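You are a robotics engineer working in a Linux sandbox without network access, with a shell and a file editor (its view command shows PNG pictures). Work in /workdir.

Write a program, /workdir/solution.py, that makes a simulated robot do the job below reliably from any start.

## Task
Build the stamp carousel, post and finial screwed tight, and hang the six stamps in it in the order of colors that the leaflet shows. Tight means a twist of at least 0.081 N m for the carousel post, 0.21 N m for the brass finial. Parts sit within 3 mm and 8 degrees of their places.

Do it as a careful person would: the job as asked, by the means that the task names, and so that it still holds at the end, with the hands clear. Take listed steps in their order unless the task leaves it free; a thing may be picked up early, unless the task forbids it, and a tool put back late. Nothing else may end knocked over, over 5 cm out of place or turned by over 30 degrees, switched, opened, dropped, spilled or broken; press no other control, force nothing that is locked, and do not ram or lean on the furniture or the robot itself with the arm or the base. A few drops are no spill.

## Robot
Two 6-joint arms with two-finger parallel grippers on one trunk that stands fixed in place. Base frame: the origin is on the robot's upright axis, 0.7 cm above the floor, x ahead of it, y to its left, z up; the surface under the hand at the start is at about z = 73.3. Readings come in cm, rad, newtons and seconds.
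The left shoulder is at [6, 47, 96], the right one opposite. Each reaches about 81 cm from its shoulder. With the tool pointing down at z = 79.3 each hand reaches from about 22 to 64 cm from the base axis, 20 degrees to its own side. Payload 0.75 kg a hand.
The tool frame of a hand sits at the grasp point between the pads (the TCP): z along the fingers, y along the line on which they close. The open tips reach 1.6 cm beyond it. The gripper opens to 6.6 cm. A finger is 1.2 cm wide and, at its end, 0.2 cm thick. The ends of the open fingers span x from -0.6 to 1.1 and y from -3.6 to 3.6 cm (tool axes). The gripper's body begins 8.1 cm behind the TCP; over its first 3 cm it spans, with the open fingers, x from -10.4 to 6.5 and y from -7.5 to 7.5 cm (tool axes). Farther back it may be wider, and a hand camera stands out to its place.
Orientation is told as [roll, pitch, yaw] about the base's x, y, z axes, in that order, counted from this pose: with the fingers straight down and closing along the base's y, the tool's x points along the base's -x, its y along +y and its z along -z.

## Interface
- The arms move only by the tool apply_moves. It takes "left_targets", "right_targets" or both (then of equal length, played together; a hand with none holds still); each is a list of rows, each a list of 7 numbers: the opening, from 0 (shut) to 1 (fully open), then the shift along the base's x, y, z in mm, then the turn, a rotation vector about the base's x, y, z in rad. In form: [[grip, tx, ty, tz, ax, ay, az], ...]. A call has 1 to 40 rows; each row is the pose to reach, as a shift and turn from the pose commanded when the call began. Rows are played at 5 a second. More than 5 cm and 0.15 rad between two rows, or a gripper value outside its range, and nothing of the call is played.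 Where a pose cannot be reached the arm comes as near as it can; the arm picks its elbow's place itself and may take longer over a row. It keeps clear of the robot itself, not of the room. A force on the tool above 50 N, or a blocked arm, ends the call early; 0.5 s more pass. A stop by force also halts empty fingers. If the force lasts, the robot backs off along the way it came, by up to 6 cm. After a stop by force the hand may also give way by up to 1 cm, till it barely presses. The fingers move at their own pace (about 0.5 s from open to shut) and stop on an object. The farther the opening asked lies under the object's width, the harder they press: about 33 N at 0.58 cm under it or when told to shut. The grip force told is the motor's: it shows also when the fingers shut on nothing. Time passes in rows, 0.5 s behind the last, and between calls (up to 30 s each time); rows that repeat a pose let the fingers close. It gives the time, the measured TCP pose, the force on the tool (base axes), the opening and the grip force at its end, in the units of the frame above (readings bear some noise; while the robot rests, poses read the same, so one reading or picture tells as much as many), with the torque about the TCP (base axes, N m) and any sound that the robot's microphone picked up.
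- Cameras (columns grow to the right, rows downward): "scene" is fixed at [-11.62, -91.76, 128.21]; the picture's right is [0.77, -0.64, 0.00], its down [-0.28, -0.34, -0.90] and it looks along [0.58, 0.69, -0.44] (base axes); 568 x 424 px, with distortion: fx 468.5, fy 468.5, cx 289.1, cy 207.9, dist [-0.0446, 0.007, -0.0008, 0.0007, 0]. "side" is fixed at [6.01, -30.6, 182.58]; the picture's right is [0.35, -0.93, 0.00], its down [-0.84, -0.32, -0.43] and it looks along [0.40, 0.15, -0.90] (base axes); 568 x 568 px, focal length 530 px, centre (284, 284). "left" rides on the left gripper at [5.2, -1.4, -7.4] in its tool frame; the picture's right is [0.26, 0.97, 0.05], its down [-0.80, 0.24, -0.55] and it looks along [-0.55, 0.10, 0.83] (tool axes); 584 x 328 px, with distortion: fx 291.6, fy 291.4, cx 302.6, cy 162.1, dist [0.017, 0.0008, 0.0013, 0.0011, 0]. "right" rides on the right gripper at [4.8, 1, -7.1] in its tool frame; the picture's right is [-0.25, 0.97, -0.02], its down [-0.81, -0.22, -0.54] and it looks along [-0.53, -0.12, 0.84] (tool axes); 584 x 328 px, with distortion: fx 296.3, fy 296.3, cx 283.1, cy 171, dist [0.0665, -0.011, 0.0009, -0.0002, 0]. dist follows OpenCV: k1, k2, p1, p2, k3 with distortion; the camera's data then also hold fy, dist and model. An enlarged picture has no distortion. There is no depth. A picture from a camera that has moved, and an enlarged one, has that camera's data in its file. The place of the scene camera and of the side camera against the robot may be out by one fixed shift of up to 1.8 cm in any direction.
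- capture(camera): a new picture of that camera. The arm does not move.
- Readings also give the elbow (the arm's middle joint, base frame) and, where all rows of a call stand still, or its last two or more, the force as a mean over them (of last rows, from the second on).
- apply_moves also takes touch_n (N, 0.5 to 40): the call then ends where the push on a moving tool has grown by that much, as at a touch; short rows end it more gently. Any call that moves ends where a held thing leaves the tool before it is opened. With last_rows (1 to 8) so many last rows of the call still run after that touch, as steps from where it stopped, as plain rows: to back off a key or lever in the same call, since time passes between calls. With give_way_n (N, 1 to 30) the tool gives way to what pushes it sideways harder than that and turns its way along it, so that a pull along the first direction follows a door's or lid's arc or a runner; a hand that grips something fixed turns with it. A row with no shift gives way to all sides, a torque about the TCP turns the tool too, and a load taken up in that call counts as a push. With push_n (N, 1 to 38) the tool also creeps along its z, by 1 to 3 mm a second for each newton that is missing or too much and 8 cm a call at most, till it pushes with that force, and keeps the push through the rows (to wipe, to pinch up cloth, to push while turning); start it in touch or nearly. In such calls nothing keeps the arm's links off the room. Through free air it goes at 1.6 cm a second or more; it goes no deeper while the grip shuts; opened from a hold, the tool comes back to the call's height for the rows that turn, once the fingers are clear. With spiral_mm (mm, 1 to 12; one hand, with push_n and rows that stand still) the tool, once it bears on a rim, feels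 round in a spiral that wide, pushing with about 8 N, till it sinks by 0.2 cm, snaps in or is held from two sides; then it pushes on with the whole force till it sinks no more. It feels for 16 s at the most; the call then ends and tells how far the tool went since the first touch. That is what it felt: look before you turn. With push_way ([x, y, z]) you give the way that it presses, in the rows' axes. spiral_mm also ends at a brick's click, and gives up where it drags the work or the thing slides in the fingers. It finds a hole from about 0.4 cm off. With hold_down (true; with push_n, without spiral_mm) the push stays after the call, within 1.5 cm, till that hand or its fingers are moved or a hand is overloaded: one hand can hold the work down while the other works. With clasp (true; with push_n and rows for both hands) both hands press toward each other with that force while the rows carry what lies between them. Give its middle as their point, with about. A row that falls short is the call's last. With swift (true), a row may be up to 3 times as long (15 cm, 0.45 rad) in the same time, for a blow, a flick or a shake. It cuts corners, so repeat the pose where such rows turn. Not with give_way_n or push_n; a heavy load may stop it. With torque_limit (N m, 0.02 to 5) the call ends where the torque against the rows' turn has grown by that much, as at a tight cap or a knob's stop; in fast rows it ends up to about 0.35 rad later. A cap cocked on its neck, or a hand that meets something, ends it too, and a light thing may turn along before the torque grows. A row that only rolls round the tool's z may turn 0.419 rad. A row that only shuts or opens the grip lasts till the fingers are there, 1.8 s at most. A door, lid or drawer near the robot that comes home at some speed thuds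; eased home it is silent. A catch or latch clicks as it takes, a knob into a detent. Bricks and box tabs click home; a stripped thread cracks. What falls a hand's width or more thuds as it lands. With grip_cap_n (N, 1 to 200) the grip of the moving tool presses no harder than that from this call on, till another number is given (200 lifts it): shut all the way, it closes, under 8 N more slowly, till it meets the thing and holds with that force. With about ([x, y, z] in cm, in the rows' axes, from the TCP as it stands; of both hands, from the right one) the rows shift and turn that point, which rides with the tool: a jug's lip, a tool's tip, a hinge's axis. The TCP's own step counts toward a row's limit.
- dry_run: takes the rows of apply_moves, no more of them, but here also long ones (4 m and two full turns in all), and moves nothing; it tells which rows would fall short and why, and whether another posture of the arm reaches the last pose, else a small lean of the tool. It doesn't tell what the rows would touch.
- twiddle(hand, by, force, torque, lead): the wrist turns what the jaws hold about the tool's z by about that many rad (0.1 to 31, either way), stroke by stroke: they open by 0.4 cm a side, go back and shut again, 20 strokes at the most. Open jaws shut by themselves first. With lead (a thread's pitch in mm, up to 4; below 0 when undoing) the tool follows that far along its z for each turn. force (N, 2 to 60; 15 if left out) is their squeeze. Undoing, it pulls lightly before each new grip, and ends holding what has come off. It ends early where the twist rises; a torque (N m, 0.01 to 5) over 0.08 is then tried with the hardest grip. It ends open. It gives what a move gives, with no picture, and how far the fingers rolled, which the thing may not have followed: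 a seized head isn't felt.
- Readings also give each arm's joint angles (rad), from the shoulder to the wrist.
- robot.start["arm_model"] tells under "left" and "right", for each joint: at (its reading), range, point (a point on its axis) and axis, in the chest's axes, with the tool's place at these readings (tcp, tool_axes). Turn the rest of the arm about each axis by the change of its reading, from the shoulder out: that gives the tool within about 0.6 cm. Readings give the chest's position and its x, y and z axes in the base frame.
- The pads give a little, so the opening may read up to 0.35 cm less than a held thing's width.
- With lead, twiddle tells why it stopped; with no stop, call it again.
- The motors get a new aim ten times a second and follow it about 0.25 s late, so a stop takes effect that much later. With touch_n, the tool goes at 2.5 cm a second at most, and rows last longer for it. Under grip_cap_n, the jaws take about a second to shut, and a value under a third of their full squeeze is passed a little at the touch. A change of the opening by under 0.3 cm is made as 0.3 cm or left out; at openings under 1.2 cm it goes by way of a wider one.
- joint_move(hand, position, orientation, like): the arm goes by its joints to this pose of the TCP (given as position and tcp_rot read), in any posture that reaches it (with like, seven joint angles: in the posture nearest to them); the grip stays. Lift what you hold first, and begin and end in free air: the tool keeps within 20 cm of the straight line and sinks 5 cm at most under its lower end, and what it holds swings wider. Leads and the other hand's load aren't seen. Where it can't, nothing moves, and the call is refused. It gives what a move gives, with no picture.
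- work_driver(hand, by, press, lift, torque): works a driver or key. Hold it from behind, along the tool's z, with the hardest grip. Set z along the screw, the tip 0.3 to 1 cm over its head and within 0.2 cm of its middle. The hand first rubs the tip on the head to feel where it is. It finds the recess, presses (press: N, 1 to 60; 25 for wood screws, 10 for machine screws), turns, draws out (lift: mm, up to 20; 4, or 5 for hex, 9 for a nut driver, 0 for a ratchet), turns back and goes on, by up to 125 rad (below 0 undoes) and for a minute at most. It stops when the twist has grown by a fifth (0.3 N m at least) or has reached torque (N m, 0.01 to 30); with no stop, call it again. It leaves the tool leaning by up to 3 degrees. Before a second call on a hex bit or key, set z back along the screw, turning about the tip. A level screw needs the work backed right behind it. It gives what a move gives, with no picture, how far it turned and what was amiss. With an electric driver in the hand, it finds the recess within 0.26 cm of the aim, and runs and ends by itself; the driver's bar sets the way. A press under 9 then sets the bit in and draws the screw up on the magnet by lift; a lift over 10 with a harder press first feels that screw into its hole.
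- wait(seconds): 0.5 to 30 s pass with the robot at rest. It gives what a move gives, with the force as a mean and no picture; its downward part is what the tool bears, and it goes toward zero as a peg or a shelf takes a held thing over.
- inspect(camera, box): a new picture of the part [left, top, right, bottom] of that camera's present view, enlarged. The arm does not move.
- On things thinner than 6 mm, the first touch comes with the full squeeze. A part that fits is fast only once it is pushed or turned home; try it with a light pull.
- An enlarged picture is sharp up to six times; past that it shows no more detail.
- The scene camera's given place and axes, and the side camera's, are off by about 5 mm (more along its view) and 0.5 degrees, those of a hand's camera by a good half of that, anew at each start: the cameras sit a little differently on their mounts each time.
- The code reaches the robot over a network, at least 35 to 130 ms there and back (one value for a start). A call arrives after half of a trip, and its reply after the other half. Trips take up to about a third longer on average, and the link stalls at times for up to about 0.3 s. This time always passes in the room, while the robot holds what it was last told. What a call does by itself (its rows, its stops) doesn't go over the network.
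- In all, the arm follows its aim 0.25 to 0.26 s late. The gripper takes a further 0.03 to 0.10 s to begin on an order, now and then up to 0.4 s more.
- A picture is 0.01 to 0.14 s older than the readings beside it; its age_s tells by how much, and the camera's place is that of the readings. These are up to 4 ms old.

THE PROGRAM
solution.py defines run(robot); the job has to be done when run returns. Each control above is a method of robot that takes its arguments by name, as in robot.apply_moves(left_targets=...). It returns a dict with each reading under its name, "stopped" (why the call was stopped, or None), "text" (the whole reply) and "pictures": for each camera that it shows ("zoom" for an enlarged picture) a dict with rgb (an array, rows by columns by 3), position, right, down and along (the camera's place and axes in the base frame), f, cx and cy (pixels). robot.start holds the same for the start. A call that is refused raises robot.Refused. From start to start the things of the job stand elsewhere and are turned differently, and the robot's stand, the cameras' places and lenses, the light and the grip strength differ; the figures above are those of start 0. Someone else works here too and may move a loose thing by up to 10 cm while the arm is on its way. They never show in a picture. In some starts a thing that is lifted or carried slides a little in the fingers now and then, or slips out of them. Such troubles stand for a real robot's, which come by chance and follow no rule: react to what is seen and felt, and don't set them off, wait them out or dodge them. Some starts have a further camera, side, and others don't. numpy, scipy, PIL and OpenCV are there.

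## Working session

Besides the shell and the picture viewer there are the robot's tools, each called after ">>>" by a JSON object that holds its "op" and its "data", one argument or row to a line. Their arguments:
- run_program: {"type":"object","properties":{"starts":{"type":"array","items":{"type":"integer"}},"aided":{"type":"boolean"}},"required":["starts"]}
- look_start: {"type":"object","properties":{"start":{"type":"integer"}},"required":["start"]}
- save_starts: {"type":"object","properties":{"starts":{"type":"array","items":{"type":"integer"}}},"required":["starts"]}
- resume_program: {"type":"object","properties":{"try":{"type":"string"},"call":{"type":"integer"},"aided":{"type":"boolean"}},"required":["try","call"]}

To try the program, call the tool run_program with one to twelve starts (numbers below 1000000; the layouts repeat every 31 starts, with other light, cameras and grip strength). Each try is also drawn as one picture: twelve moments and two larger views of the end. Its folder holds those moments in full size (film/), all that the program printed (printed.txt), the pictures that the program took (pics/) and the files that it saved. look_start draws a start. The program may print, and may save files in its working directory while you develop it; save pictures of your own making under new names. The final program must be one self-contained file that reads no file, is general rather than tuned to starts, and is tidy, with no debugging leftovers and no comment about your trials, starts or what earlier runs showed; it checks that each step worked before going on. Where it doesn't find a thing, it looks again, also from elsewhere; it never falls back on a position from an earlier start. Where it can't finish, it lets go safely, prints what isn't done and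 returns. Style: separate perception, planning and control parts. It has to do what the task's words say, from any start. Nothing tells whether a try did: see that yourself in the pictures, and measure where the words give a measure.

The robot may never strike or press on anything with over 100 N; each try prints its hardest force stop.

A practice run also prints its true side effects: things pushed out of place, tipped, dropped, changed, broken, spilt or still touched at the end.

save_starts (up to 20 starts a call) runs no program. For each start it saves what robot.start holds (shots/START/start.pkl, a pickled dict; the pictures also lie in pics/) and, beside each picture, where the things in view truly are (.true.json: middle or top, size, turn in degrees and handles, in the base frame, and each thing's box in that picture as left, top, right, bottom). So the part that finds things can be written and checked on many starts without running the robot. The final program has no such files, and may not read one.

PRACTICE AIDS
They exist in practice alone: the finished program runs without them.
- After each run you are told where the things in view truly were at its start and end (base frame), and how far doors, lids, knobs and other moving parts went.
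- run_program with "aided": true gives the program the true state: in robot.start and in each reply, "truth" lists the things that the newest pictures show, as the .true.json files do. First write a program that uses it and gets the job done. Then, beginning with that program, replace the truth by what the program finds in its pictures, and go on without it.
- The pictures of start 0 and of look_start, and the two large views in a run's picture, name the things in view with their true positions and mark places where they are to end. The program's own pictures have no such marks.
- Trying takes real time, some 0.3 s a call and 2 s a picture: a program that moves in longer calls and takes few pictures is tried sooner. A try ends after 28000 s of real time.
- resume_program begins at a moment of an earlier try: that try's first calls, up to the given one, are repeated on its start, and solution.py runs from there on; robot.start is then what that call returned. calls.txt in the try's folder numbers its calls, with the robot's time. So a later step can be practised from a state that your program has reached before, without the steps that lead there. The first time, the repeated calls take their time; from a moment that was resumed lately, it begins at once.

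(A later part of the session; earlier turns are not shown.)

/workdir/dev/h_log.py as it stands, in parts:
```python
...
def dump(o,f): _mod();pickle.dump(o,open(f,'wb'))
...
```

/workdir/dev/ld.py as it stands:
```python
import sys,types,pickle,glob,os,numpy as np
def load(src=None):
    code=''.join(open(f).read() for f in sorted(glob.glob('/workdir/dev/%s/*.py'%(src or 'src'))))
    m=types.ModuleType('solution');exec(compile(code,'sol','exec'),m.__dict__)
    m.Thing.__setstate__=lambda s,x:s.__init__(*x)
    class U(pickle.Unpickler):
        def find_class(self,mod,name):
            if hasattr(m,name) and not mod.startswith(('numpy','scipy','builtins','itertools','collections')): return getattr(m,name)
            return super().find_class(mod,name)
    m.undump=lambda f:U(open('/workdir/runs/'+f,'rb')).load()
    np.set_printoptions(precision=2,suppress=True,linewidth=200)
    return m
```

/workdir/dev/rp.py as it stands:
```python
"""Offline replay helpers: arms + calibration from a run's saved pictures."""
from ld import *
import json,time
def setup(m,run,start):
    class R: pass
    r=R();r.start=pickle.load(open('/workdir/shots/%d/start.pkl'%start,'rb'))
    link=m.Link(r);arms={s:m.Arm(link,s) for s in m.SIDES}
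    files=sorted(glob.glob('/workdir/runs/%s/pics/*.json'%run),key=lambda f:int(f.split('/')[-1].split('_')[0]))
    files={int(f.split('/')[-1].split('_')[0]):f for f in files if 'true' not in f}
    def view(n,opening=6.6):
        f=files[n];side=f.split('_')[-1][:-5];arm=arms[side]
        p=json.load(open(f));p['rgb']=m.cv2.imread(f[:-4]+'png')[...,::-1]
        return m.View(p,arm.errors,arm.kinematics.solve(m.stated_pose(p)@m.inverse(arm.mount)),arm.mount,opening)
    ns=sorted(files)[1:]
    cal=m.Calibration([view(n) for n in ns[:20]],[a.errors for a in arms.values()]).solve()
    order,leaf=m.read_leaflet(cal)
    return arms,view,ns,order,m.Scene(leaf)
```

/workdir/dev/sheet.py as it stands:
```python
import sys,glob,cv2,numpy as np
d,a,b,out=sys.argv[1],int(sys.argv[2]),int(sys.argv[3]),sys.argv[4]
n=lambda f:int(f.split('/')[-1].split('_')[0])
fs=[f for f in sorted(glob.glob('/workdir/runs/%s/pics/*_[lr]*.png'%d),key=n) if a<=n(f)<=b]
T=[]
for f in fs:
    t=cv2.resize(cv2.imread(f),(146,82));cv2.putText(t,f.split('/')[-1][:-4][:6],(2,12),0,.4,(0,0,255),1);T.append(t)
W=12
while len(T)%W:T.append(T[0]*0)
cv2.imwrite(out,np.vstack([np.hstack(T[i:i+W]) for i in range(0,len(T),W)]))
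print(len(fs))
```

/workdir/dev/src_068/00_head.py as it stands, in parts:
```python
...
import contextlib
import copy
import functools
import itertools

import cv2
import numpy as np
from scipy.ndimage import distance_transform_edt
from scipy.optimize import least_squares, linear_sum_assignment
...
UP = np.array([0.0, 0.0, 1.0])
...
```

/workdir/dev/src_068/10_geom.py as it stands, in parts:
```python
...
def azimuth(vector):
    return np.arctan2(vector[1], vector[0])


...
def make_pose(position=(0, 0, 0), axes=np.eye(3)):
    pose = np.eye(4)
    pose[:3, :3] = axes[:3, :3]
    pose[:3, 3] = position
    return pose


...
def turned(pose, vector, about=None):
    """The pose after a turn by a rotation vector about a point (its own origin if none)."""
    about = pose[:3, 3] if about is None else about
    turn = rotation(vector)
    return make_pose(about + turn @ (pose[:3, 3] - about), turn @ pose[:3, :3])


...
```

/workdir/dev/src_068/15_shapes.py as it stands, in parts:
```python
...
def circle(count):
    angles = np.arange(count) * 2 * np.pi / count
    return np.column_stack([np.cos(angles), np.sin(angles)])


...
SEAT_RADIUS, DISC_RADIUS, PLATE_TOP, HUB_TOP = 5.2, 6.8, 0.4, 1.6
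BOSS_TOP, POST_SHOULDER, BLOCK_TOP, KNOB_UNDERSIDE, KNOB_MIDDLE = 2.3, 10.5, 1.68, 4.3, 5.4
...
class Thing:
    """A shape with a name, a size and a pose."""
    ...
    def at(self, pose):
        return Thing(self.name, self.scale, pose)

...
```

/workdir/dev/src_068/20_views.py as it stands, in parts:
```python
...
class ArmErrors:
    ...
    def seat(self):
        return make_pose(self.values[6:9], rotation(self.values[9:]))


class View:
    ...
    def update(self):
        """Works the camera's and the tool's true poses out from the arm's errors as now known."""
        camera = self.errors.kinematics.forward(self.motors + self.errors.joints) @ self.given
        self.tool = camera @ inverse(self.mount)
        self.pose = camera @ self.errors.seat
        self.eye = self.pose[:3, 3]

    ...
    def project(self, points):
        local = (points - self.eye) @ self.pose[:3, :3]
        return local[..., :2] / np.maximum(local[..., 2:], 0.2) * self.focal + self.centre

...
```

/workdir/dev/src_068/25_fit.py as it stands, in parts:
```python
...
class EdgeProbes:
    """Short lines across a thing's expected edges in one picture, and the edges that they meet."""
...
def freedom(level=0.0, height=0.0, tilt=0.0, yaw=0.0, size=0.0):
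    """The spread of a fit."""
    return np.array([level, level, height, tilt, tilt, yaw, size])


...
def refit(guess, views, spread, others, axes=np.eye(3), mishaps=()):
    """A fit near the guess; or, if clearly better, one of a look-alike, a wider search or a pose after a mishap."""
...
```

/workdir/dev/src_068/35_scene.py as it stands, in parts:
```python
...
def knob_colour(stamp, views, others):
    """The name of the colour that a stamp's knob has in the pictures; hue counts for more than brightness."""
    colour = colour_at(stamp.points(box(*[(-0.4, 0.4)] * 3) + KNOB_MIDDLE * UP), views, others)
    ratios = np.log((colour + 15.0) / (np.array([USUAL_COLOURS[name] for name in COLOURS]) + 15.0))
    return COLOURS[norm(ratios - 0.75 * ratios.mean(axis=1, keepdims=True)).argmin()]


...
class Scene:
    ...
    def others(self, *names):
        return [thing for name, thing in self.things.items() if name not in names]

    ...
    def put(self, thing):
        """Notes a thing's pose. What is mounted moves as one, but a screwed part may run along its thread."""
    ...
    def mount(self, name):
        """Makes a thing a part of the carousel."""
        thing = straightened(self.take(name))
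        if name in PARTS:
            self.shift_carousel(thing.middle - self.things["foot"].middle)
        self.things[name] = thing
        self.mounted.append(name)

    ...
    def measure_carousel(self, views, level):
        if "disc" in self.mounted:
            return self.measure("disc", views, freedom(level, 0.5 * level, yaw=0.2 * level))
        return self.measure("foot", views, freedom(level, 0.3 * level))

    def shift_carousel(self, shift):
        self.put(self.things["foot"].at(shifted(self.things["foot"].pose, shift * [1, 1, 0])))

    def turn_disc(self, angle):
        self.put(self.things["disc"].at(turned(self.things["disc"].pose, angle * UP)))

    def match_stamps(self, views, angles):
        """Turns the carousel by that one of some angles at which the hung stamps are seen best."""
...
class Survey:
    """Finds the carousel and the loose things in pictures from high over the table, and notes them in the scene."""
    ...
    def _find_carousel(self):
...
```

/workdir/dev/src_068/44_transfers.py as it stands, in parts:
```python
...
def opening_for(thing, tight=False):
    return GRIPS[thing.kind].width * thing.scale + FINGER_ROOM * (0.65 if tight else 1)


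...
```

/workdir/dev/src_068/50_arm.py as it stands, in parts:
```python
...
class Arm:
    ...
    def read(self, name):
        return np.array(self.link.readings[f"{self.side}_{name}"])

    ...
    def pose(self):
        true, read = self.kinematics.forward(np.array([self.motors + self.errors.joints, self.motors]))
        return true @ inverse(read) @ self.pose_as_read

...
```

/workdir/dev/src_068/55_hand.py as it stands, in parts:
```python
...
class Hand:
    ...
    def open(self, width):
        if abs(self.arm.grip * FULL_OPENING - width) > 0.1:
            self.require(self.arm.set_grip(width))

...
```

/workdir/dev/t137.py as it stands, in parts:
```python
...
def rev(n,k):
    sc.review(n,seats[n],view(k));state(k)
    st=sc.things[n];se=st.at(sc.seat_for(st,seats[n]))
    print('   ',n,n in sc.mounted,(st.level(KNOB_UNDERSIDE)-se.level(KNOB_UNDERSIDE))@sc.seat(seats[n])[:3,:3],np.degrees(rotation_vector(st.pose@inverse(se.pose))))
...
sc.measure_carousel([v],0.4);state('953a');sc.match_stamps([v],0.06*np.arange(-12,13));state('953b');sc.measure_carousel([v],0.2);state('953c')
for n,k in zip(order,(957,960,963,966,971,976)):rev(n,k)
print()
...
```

View /workdir/view/s137.png

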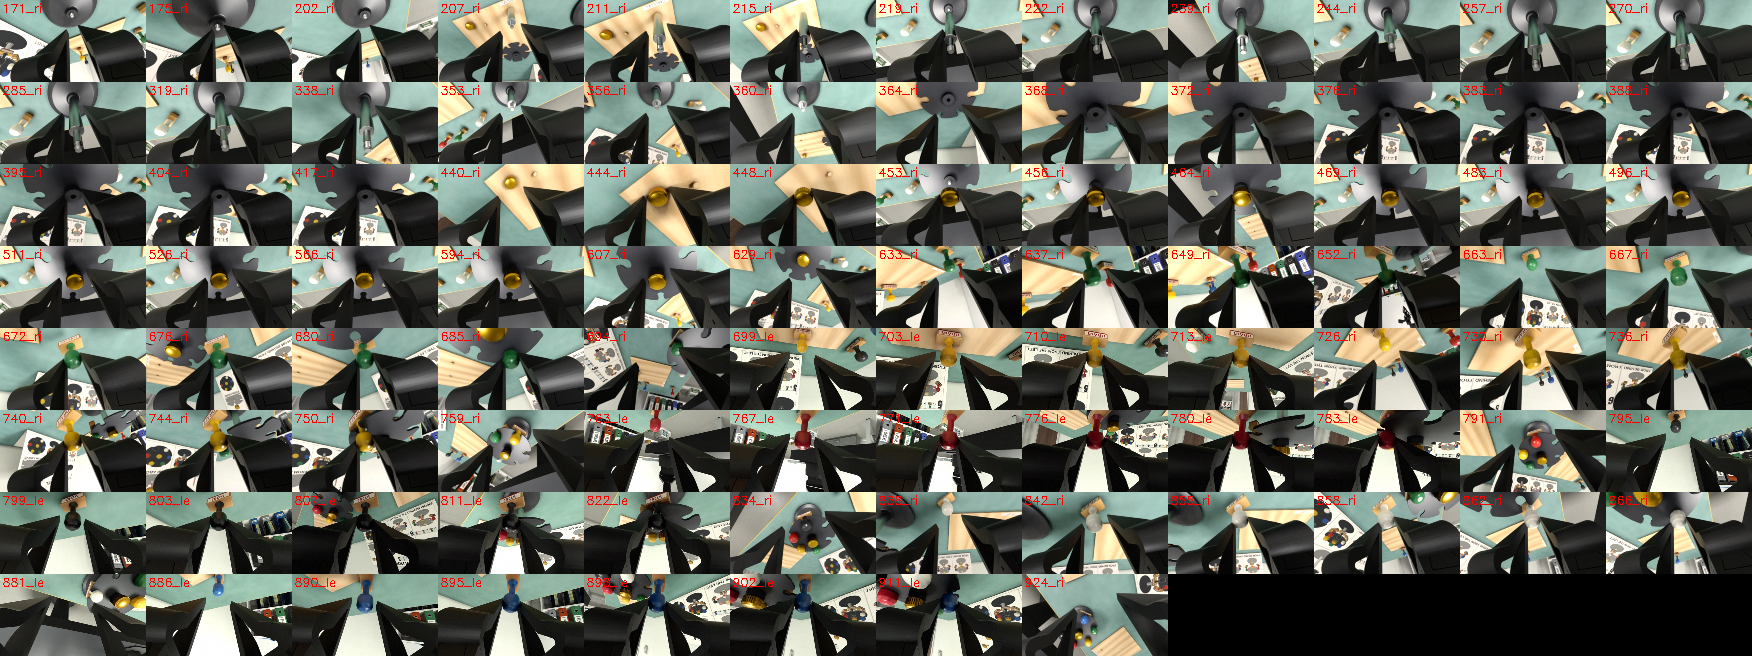

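```bash
cd /workdir/dev; python3 - <<'E'
s=open('t137.py').read().split("for n,k in zip(order,(957")[0]
s+='''
import copy
base=copy.deepcopy(sc)
for dy in (-3.4,3.4,-6,-8):
    sc=copy.deepcopy(base);sc.turn_disc(np.radians(dy));print('--- start off by',dy)
    for n,k in zip(order,(957,960,963,966,971,976)):rev(n,k)
'''
open('t137b.py','w').write(s.replace("import copy\nbase=copy.deepcopy(sc)","def cp(s):\n    t=copy.copy(s);t.things=dict(s.things);t.mounted=list(s.mounted);t.last_seen=dict(s.last_seen);return t\nbase=cp(sc)").replace("copy.deepcopy(base)","cp(base)"))
E
python3 t137b.py | tail -52
```

```text
--- start off by -3.4
957 [ 36.77 -10.33  87.26] yaw -21.9
    green True [ 0.03  0.05 -0.03] [ 0.   0.  -0.5]
960 [ 36.72 -10.36  87.25] yaw -22.1
    yellow True [-0.04  0.03 -0.02] [ 0.   0.  -0.5]
963 [ 36.6  -10.33  87.21] yaw -22.1
    red True [0.06 0.05 0.03] [ 0.   0.  -1.5]
966 [ 36.64 -10.25  87.1 ] yaw -22.2
    black True [-0.04  0.06  0.  ] [0.  0.  0.5]
971 [36.67 -9.91 87.3 ] yaw -23.0
    white True [ 0.06 -0.    0.  ] [ 0.   0.  -0.5]
976 [ 36.76 -10.21  87.17] yaw -22.2
    blue True [0.05 0.04 0.03] [ 0.  0. -4.]
--- start off by 3.4
957 [ 36.77 -10.34  87.27] yaw -21.2
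    green True [ 0.08  0.05 -0.03] [ 0.  0. -1.]
960 [ 36.72 -10.35  87.24] yaw -22.5
    yellow True [-0.07  0.04 -0.02] [ 0.   0.  -0.5]
963 [ 36.6  -10.32  87.21] yaw -22.1
    red True [0.05 0.05 0.03] [ 0.   0.  -1.5]
966 [ 36.64 -10.25  87.1 ] yaw -22.2
    black True [-0.04  0.06  0.  ] [0.  0.  0.5]
971 [36.67 -9.91 87.3 ] yaw -23.0
    white True [ 0.06 -0.    0.  ] [ 0.   0.  -0.5]
976 [ 36.76 -10.21  87.17] yaw -22.2
    blue True [0.05 0.04 0.04] [ 0.  0. -4.]
--- start off by -6
957 [ 36.76 -10.32  87.26] yaw -28.8
    green False [-0.57  0.01 -0.09] [0.  0.  6.5]
960 [ 36.72 -10.35  87.24] yaw -27.5
    yellow False [-0.5  -0.   -0.06] [0.  0.  4.5]
963 [ 36.6  -10.33  87.22] yaw -26.3
    red False [-0.3   0.04  0.04] [0. 0. 3.]
966 [ 36.64 -10.25  87.1 ] yaw -22.3
    black True [-0.05  0.06  0.  ] [0.  0.  0.5]
971 [36.67 -9.91 87.3 ] yaw -23.0
    white True [0.06 0.   0.  ] [ 0.   0.  -0.5]
976 [ 36.76 -10.21  87.16] yaw -22.2
    blue True [0.05 0.04 0.04] [ 0.  0. -4.]
--- start off by -8
957 [ 36.77 -10.34  87.25] yaw -29.7
    green False [-0.66 -0.02 -0.1 ] [0.  0.  7.5]
960 [ 36.72 -10.35  87.24] yaw -27.4
    yellow False [-0.5  -0.   -0.06] [0.  0.  4.5]
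963 [ 36.6  -10.33  87.22] yaw -26.3
    red False [-0.3   0.04  0.04] [0. 0. 3.]
966 [ 36.64 -10.25  87.1 ] yaw -22.3
    black True [-0.05  0.06  0.  ] [0.  0.  0.5]
971 [36.67 -9.91 87.3 ] yaw -23.0
    white True [0.06 0.   0.  ] [ 0.   0.  -0.5]
976 [ 36.76 -10.21  87.17] yaw -22.3
    blue True [0.04 0.04 0.04] [ 0.  0. -4.]
```

```bash
cd /workdir/dev; python3 sheet.py 068_start140 166 1400 ../view/s140.png; python3 sheet.py 068_start136 166 1400 ../view/s136.png; python3 sheet.py 068_start271 166 1400 ../view/s271.png
```

```text
170
141
159
```

View /workdir/view/s140.png

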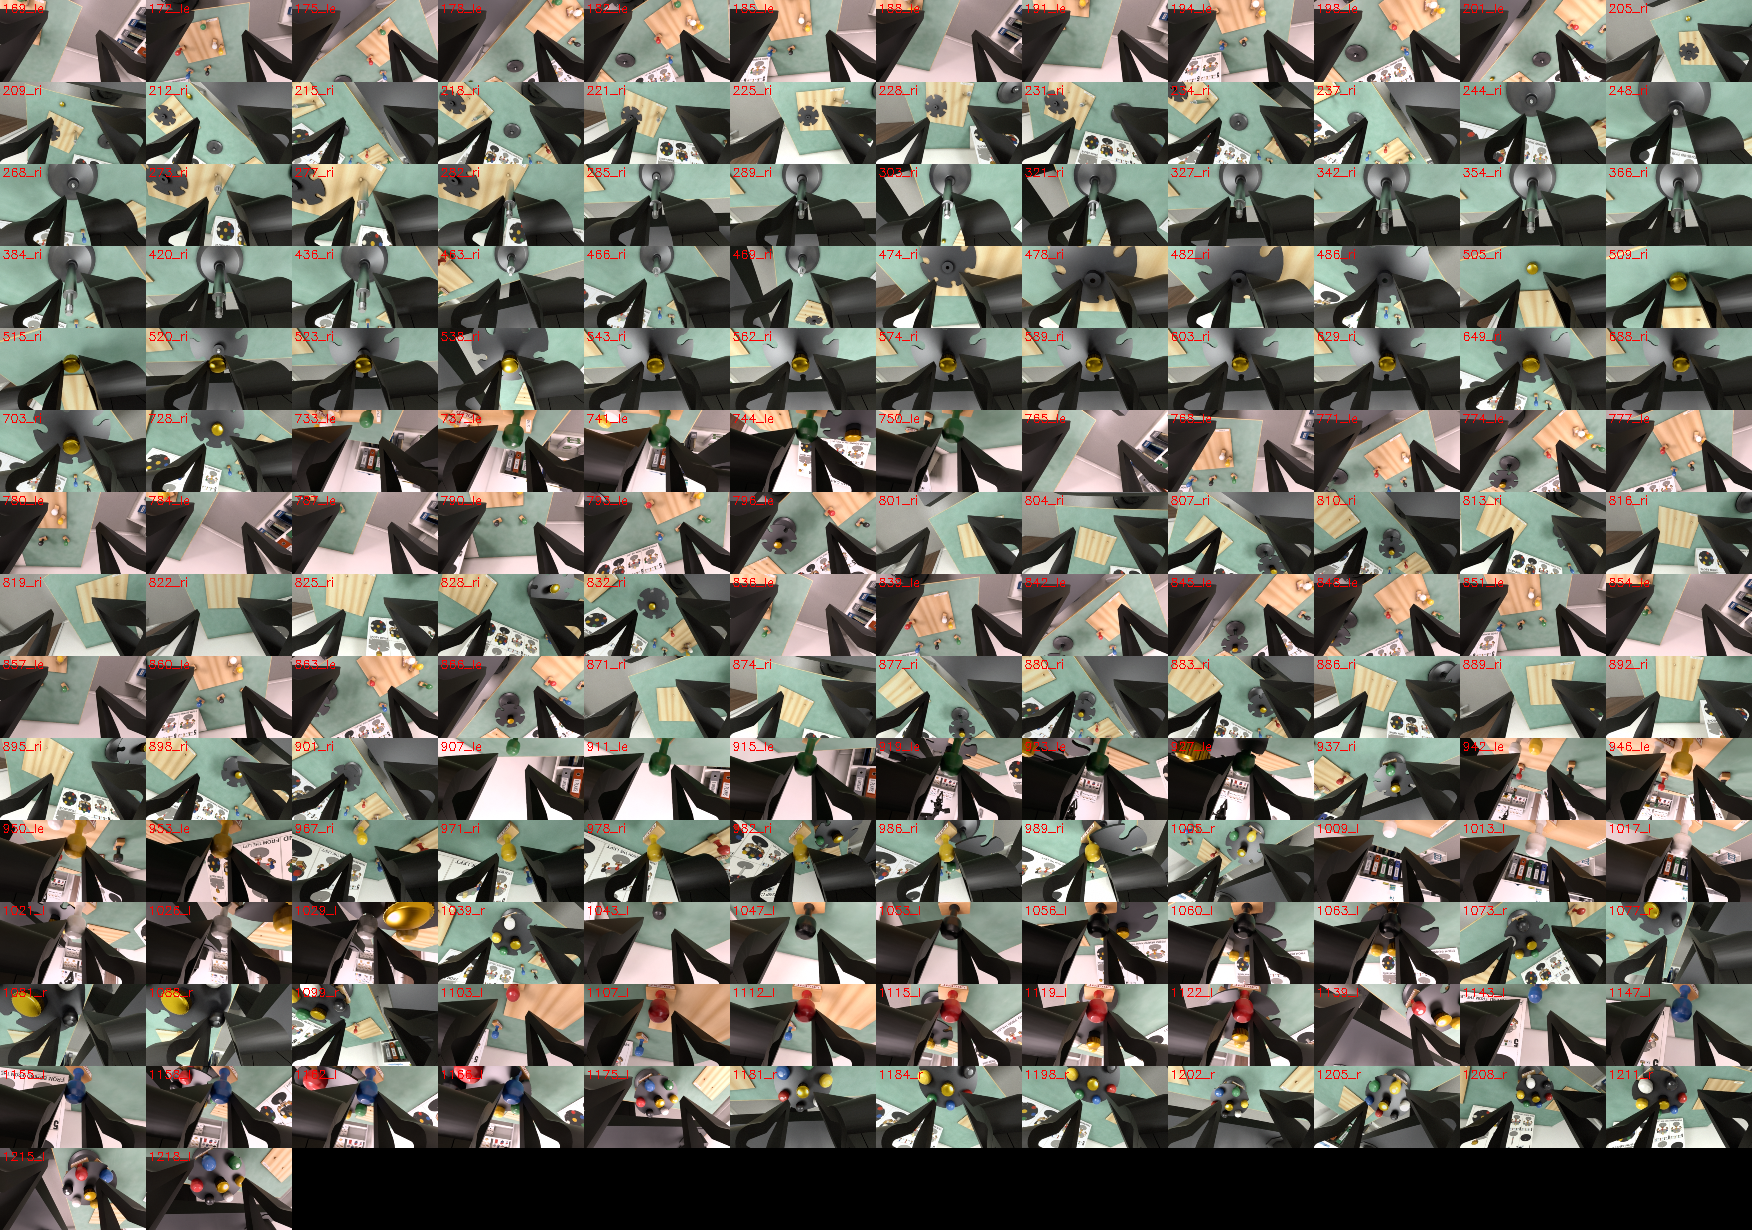

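View /workdir/view/s136.png

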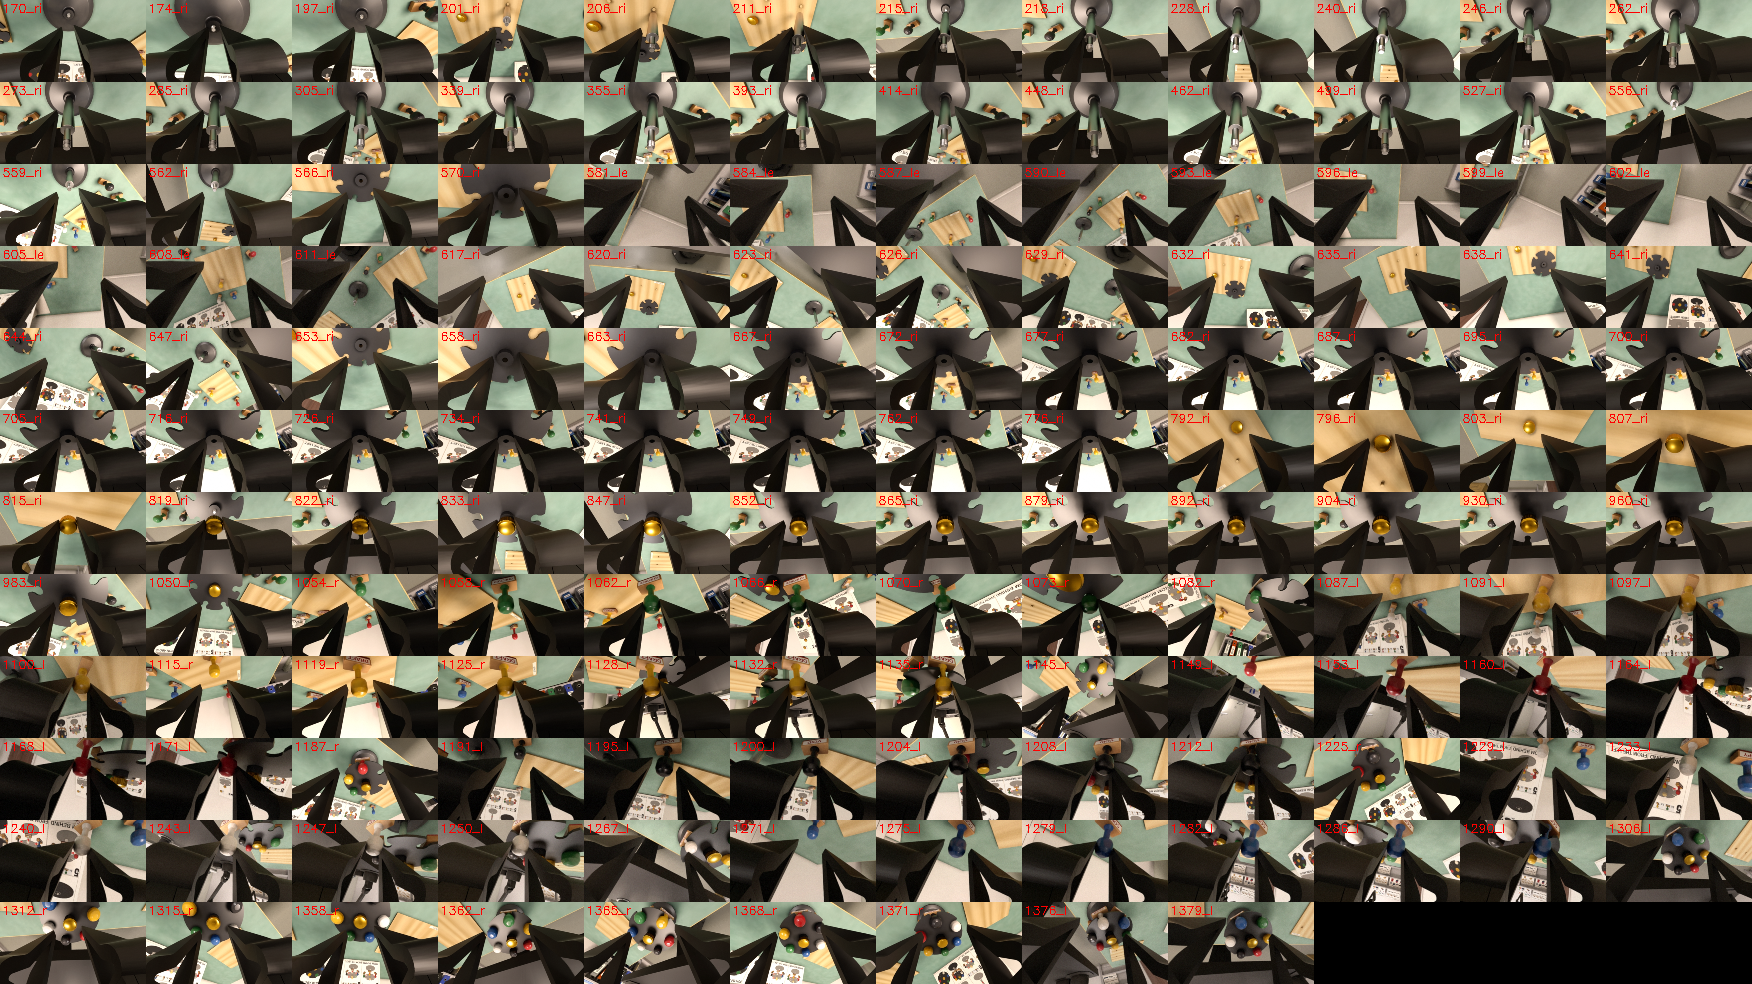

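View /workdir/view/s271.png

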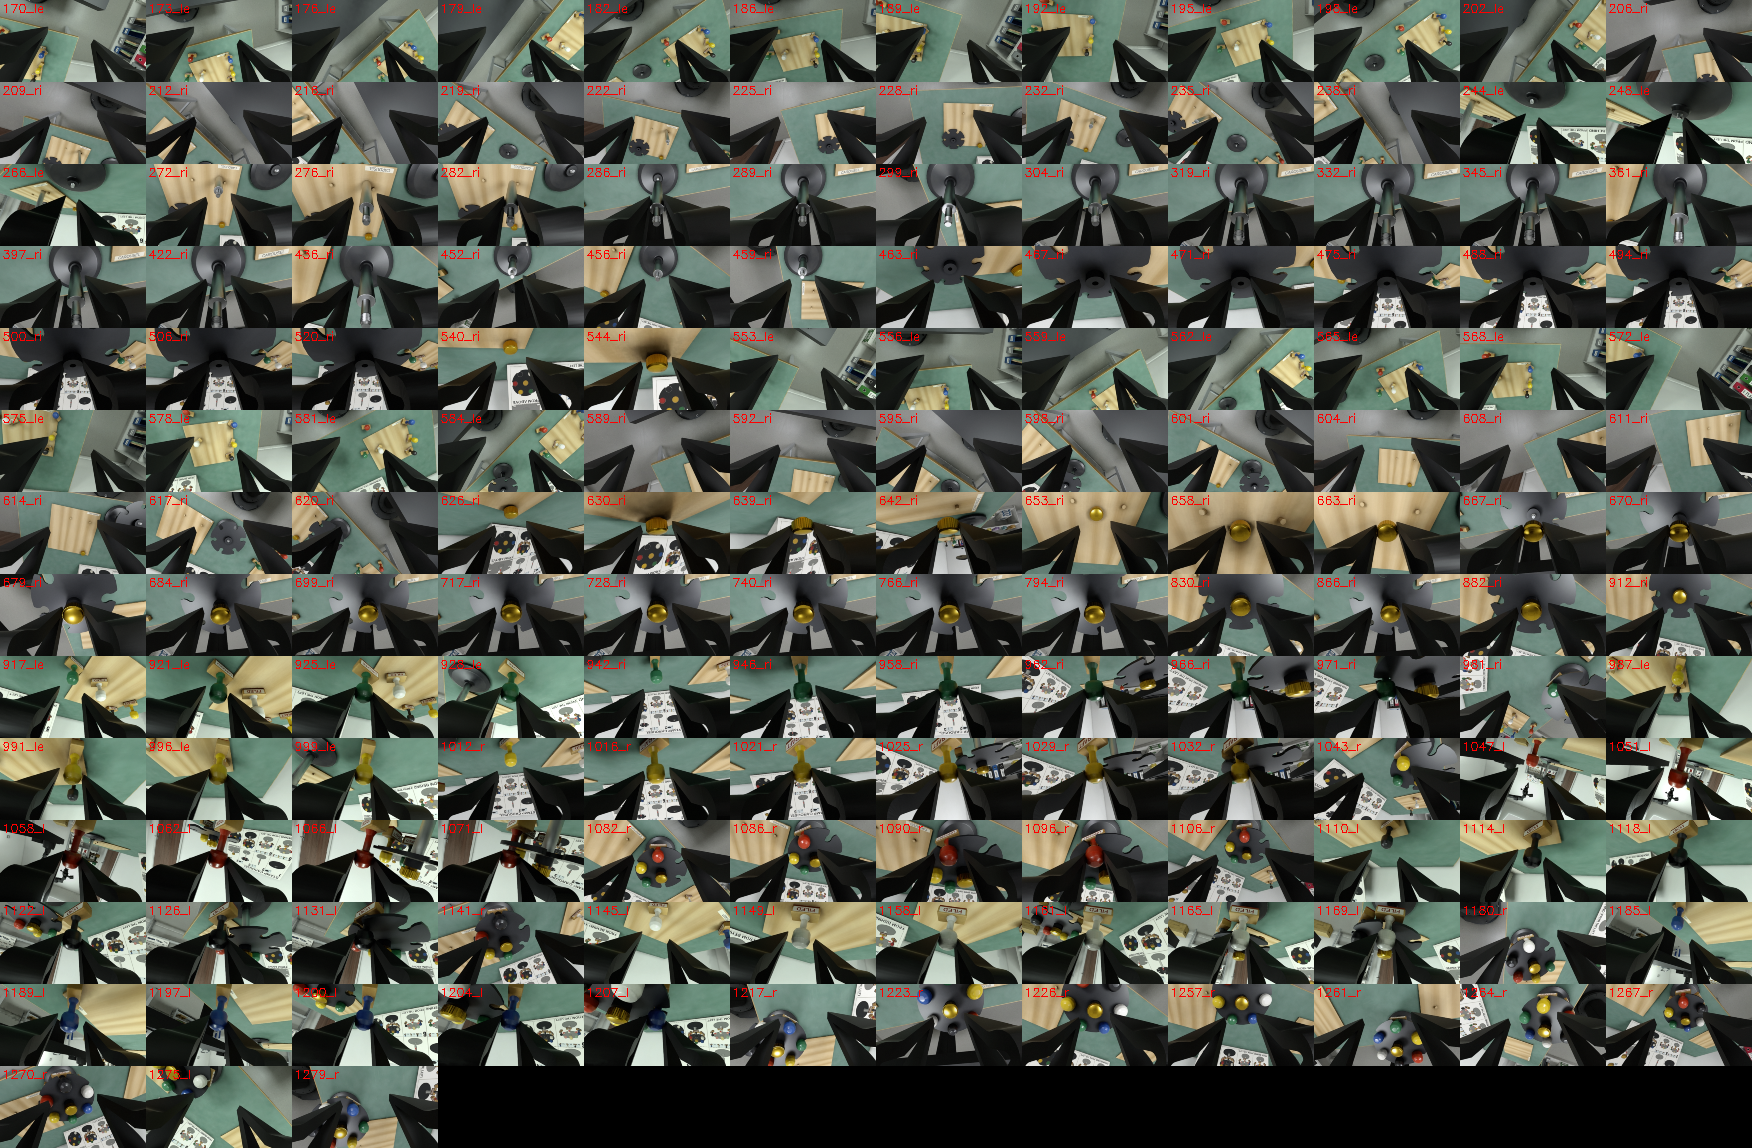

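>>> {"op": "save_starts", "data": {
  "starts": [131,132,133,134,135,136,138,139,271,277]
}}

```text
shots/131: start.pkl, pics/000_scene.true.json, pics/000_right.true.json, pics/000_left.true.json, pics/000_side.true.json
shots/132: start.pkl, pics/000_scene.true.json, pics/000_right.true.json, pics/000_left.true.json, pics/000_side.true.json
shots/133: start.pkl, pics/000_scene.true.json, pics/000_right.true.json, pics/000_left.true.json, pics/000_side.true.json
shots/134: start.pkl, pics/000_scene.true.json, pics/000_right.true.json, pics/000_left.true.json, pics/000_side.true.json
shots/135: start.pkl, pics/000_scene.true.json, pics/000_right.true.json, pics/000_left.true.json, pics/000_side.true.json
shots/136: start.pkl, pics/000_scene.true.json, pics/000_right.true.json, pics/000_left.true.json, pics/000_side.true.json
shots/138: start.pkl, pics/000_scene.true.json, pics/000_right.true.json, pics/000_left.true.json, pics/000_side.true.json
shots/139: start.pkl, pics/000_scene.true.json, pics/000_right.true.json, pics/000_left.true.json, pics/000_side.true.json
shots/271: start.pkl, pics/000_scene.true.json, pics/000_right.true.json, pics/000_left.true.json, pics/000_side.true.json
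shots/277: start.pkl, pics/000_scene.true.json, pics/000_right.true.json, pics/000_left.true.json, pics/000_side.true.json
```

```bash
cd /workdir/dev; nproc; cat > mkend.py <<'E'
from rp import *
import sys
m=load();globals().update(m.__dict__);sys.modules['solution']=m
for st in map(int,sys.argv[2:]):
    arms,view,ns,order,sc=setup(m,'%s_start%d'%(sys.argv[1],st),st)
    sv=Survey(sc,[view(n) for n in ns[20:42]]);sv._find_carousel();s=sc.scale
    op=opening_for(Thing('finial',s))
    c=view(ns[-8]).tool[:3,3]
    sc.things['foot']=Thing('foot',s,make_pose([c[0],c[1],sc.table]))
    for n,h in (('post',BOSS_TOP),('disc',BOSS_TOP+POST_SHOULDER),('finial',BOSS_TOP+POST_SHOULDER+HUB_TOP)):
        sc.put(Thing(n,s,make_pose([c[0],c[1],sc.table+h*s])));sc.mount(n)
    for k,n in enumerate(order): sc.put(Thing(n,s,sc.seat(k)));sc.mount(n)
    V=[view(n) for n in ns[-6:]]
    def ev(a):
        return sum(knob_colour(sc.things[n].at(turned(sc.things[n].pose,a*UP,sc.things['disc'].middle)),[v],[])==n for n in order for v in V)
    A=np.arange(0,2*np.pi,0.05);E=np.array([ev(a) for a in A]);good=A[E>=E.max()-2]
    sc.turn_disc(np.angle(np.exp(1j*good).mean()))
    sc.measure_carousel(V,0.5);sc.match_stamps(V,0.06*np.arange(-3,4));sc.measure_carousel(V,0.3)
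    d=sc.things['disc'];print(st,order,d.pose[:3,3],np.degrees(azimuth(d.pose[:3,0])),E.max(),flush=True)
    pickle.dump((sc,order,view(ns[-7],op),V),open('end_%d.pkl'%st,'wb'))
E
export OMP_NUM_THREADS=1 OPENBLAS_NUM_THREADS=1; time (echo 131 132 133 134 135 136 137 138 139 140 271 277 | xargs -n 3 -P 4 python3 mkend.py 068)
```

```text
2
134 ['green', 'yellow', 'white', 'black', 'red', 'blue'] [36.39 -7.45 86.23] -10.307134341315665 36
140 ['green', 'yellow', 'white', 'black', 'red', 'blue'] [33.19 -7.04 86.43] -14.553042109638648 34
131 ['green', 'yellow', 'red', 'black', 'white', 'blue'] [31.63 -4.49 87.3 ] -21.008642437319164 33
137 ['green', 'yellow', 'red', 'black', 'white', 'blue'] [ 36.63 -10.75  87.16] -29.945491852022442 35
135 ['green', 'yellow', 'red', 'black', 'white', 'blue'] [40.33 -8.97 85.71] -12.110677344137633 34
271 ['green', 'yellow', 'red', 'black', 'white', 'blue'] [ 46.1  -11.51  86.63] -5.6680783967579815 29
132 ['green', 'yellow', 'red', 'black', 'white', 'blue'] [31.8  -6.01 86.68] 15.827412180970256 34
136 ['green', 'yellow', 'red', 'black', 'white', 'blue'] [36.41 -8.19 86.93] -20.112346338137243 34
133 ['green', 'yellow', 'white', 'black', 'red', 'blue'] [39.54 -8.82 88.23] 18.392347478620025 35
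277 ['green', 'yellow', 'white', 'black', 'red', 'blue'] [29.42 -8.75 85.85] 19.023168122303026 34Traceback (most recent call last):
  File "/workdir/dev/mkend.py", line 18, in <module>
    sc.measure_carousel(V,0.5);sc.match_stamps(V,0.06*np.arange(-3,4));sc.measure_carousel(V,0.3)
    ~~~~~~~~~~~~~~~~~~~^^^^^^^
  File "sol", line 1059, in measure_carousel
  File "sol", line 1054, in measure
solution.Trouble: the disc is not where it was seen

real	1m9.557s
user	2m14.784s
sys	0m2.340s
```

```bash
cd /workdir/dev; export OMP_NUM_THREADS=1 OPENBLAS_NUM_THREADS=1; python3 mkend.py 068 139 & cat > t137c.py <<'E'
from ld import *
import sys
m=load();globals().update(m.__dict__);sys.modules['solution']=m
del m.Thing.__setstate__
def cp(s):
    t=copy.copy(s);t.things=dict(s.things);t.mounted=list(s.mounted);t.last_seen=dict(s.last_seen);return t
base,order,vf,V=pickle.load(open('end_137.pkl','rb'))
rows=[]
for v in V[:4]:
    row=[]
    for dy in (0,7.7):
        sc=cp(base);sc.turn_disc(np.radians(dy));sc.shift_carousel(np.array([0,.4,0]))
        for _ in range(2):
            f=refit(sc.things['disc'],[v],freedom(.4,.2,yaw=.08),sc.others('disc'));sc.put(f.thing)
        print(dy,f.thing.pose[:3,3],np.degrees(azimuth(f.thing.pose[:3,0])),f.quality,f.seen)
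        c=v.project(f.thing.middle);K=3
        M=np.array([[K,0,400-K*c[0]],[0,K,350-K*c[1]]]);im=cv2.warpAffine(v.rgb[...,::-1].copy(),M,(800,600),flags=cv2.INTER_CUBIC)
        p=EdgeProbes(v,f.thing,sc.others('disc'),160)
        for q,o in zip(p.pixels,p.outline):cv2.circle(im,tuple((M@np.r_[q,1]).astype(int)),2,(0,0,255) if o else (255,0,0),-1)
        for n in order:
            for q in EdgeProbes(v,sc.things[n],sc.others(n),60).pixels:cv2.circle(im,tuple((M@np.r_[q,1]).astype(int)),1,(0,255,0),-1)
        row.append(im)
    rows.append(np.hstack(row))
cv2.imwrite('../view/o137.png',np.vstack(rows[:2]))
E
python3 t137c.py; wait
```

```text
0 [ 36.67 -10.83  87.22] -29.287745580715743 0.6813351399189717 0.4461538461538462
7.7 [ 36.68 -10.84  87.24] -19.607048955120227 0.45939533884932354 0.44696969696969696
0 [ 36.66 -10.87  87.24] -29.75753766806422 0.6535038366550352 0.45112781954887216
7.7 [ 36.67 -10.86  87.25] -23.97215978253992 0.5035593966220288 0.48854961832061067
0 [ 36.54 -10.82  87.17] -30.120165587859212 0.8219995880126953 0.5648854961832062
7.7 [ 36.54 -10.82  87.18] -30.10483525298775 0.8246272217993643 0.5725190839694656
0 [ 36.52 -10.72  87.13] -29.8041952306215 0.8576006889343262 0.46923076923076923
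7.7 [ 36.51 -10.71  87.14] -18.279913051121014 0.7151609897613526 0.4765625
139 ['green', 'yellow', 'white', 'black', 'red', 'blue'] [33.73 -5.7  85.91] 20.927368757692317 34
```

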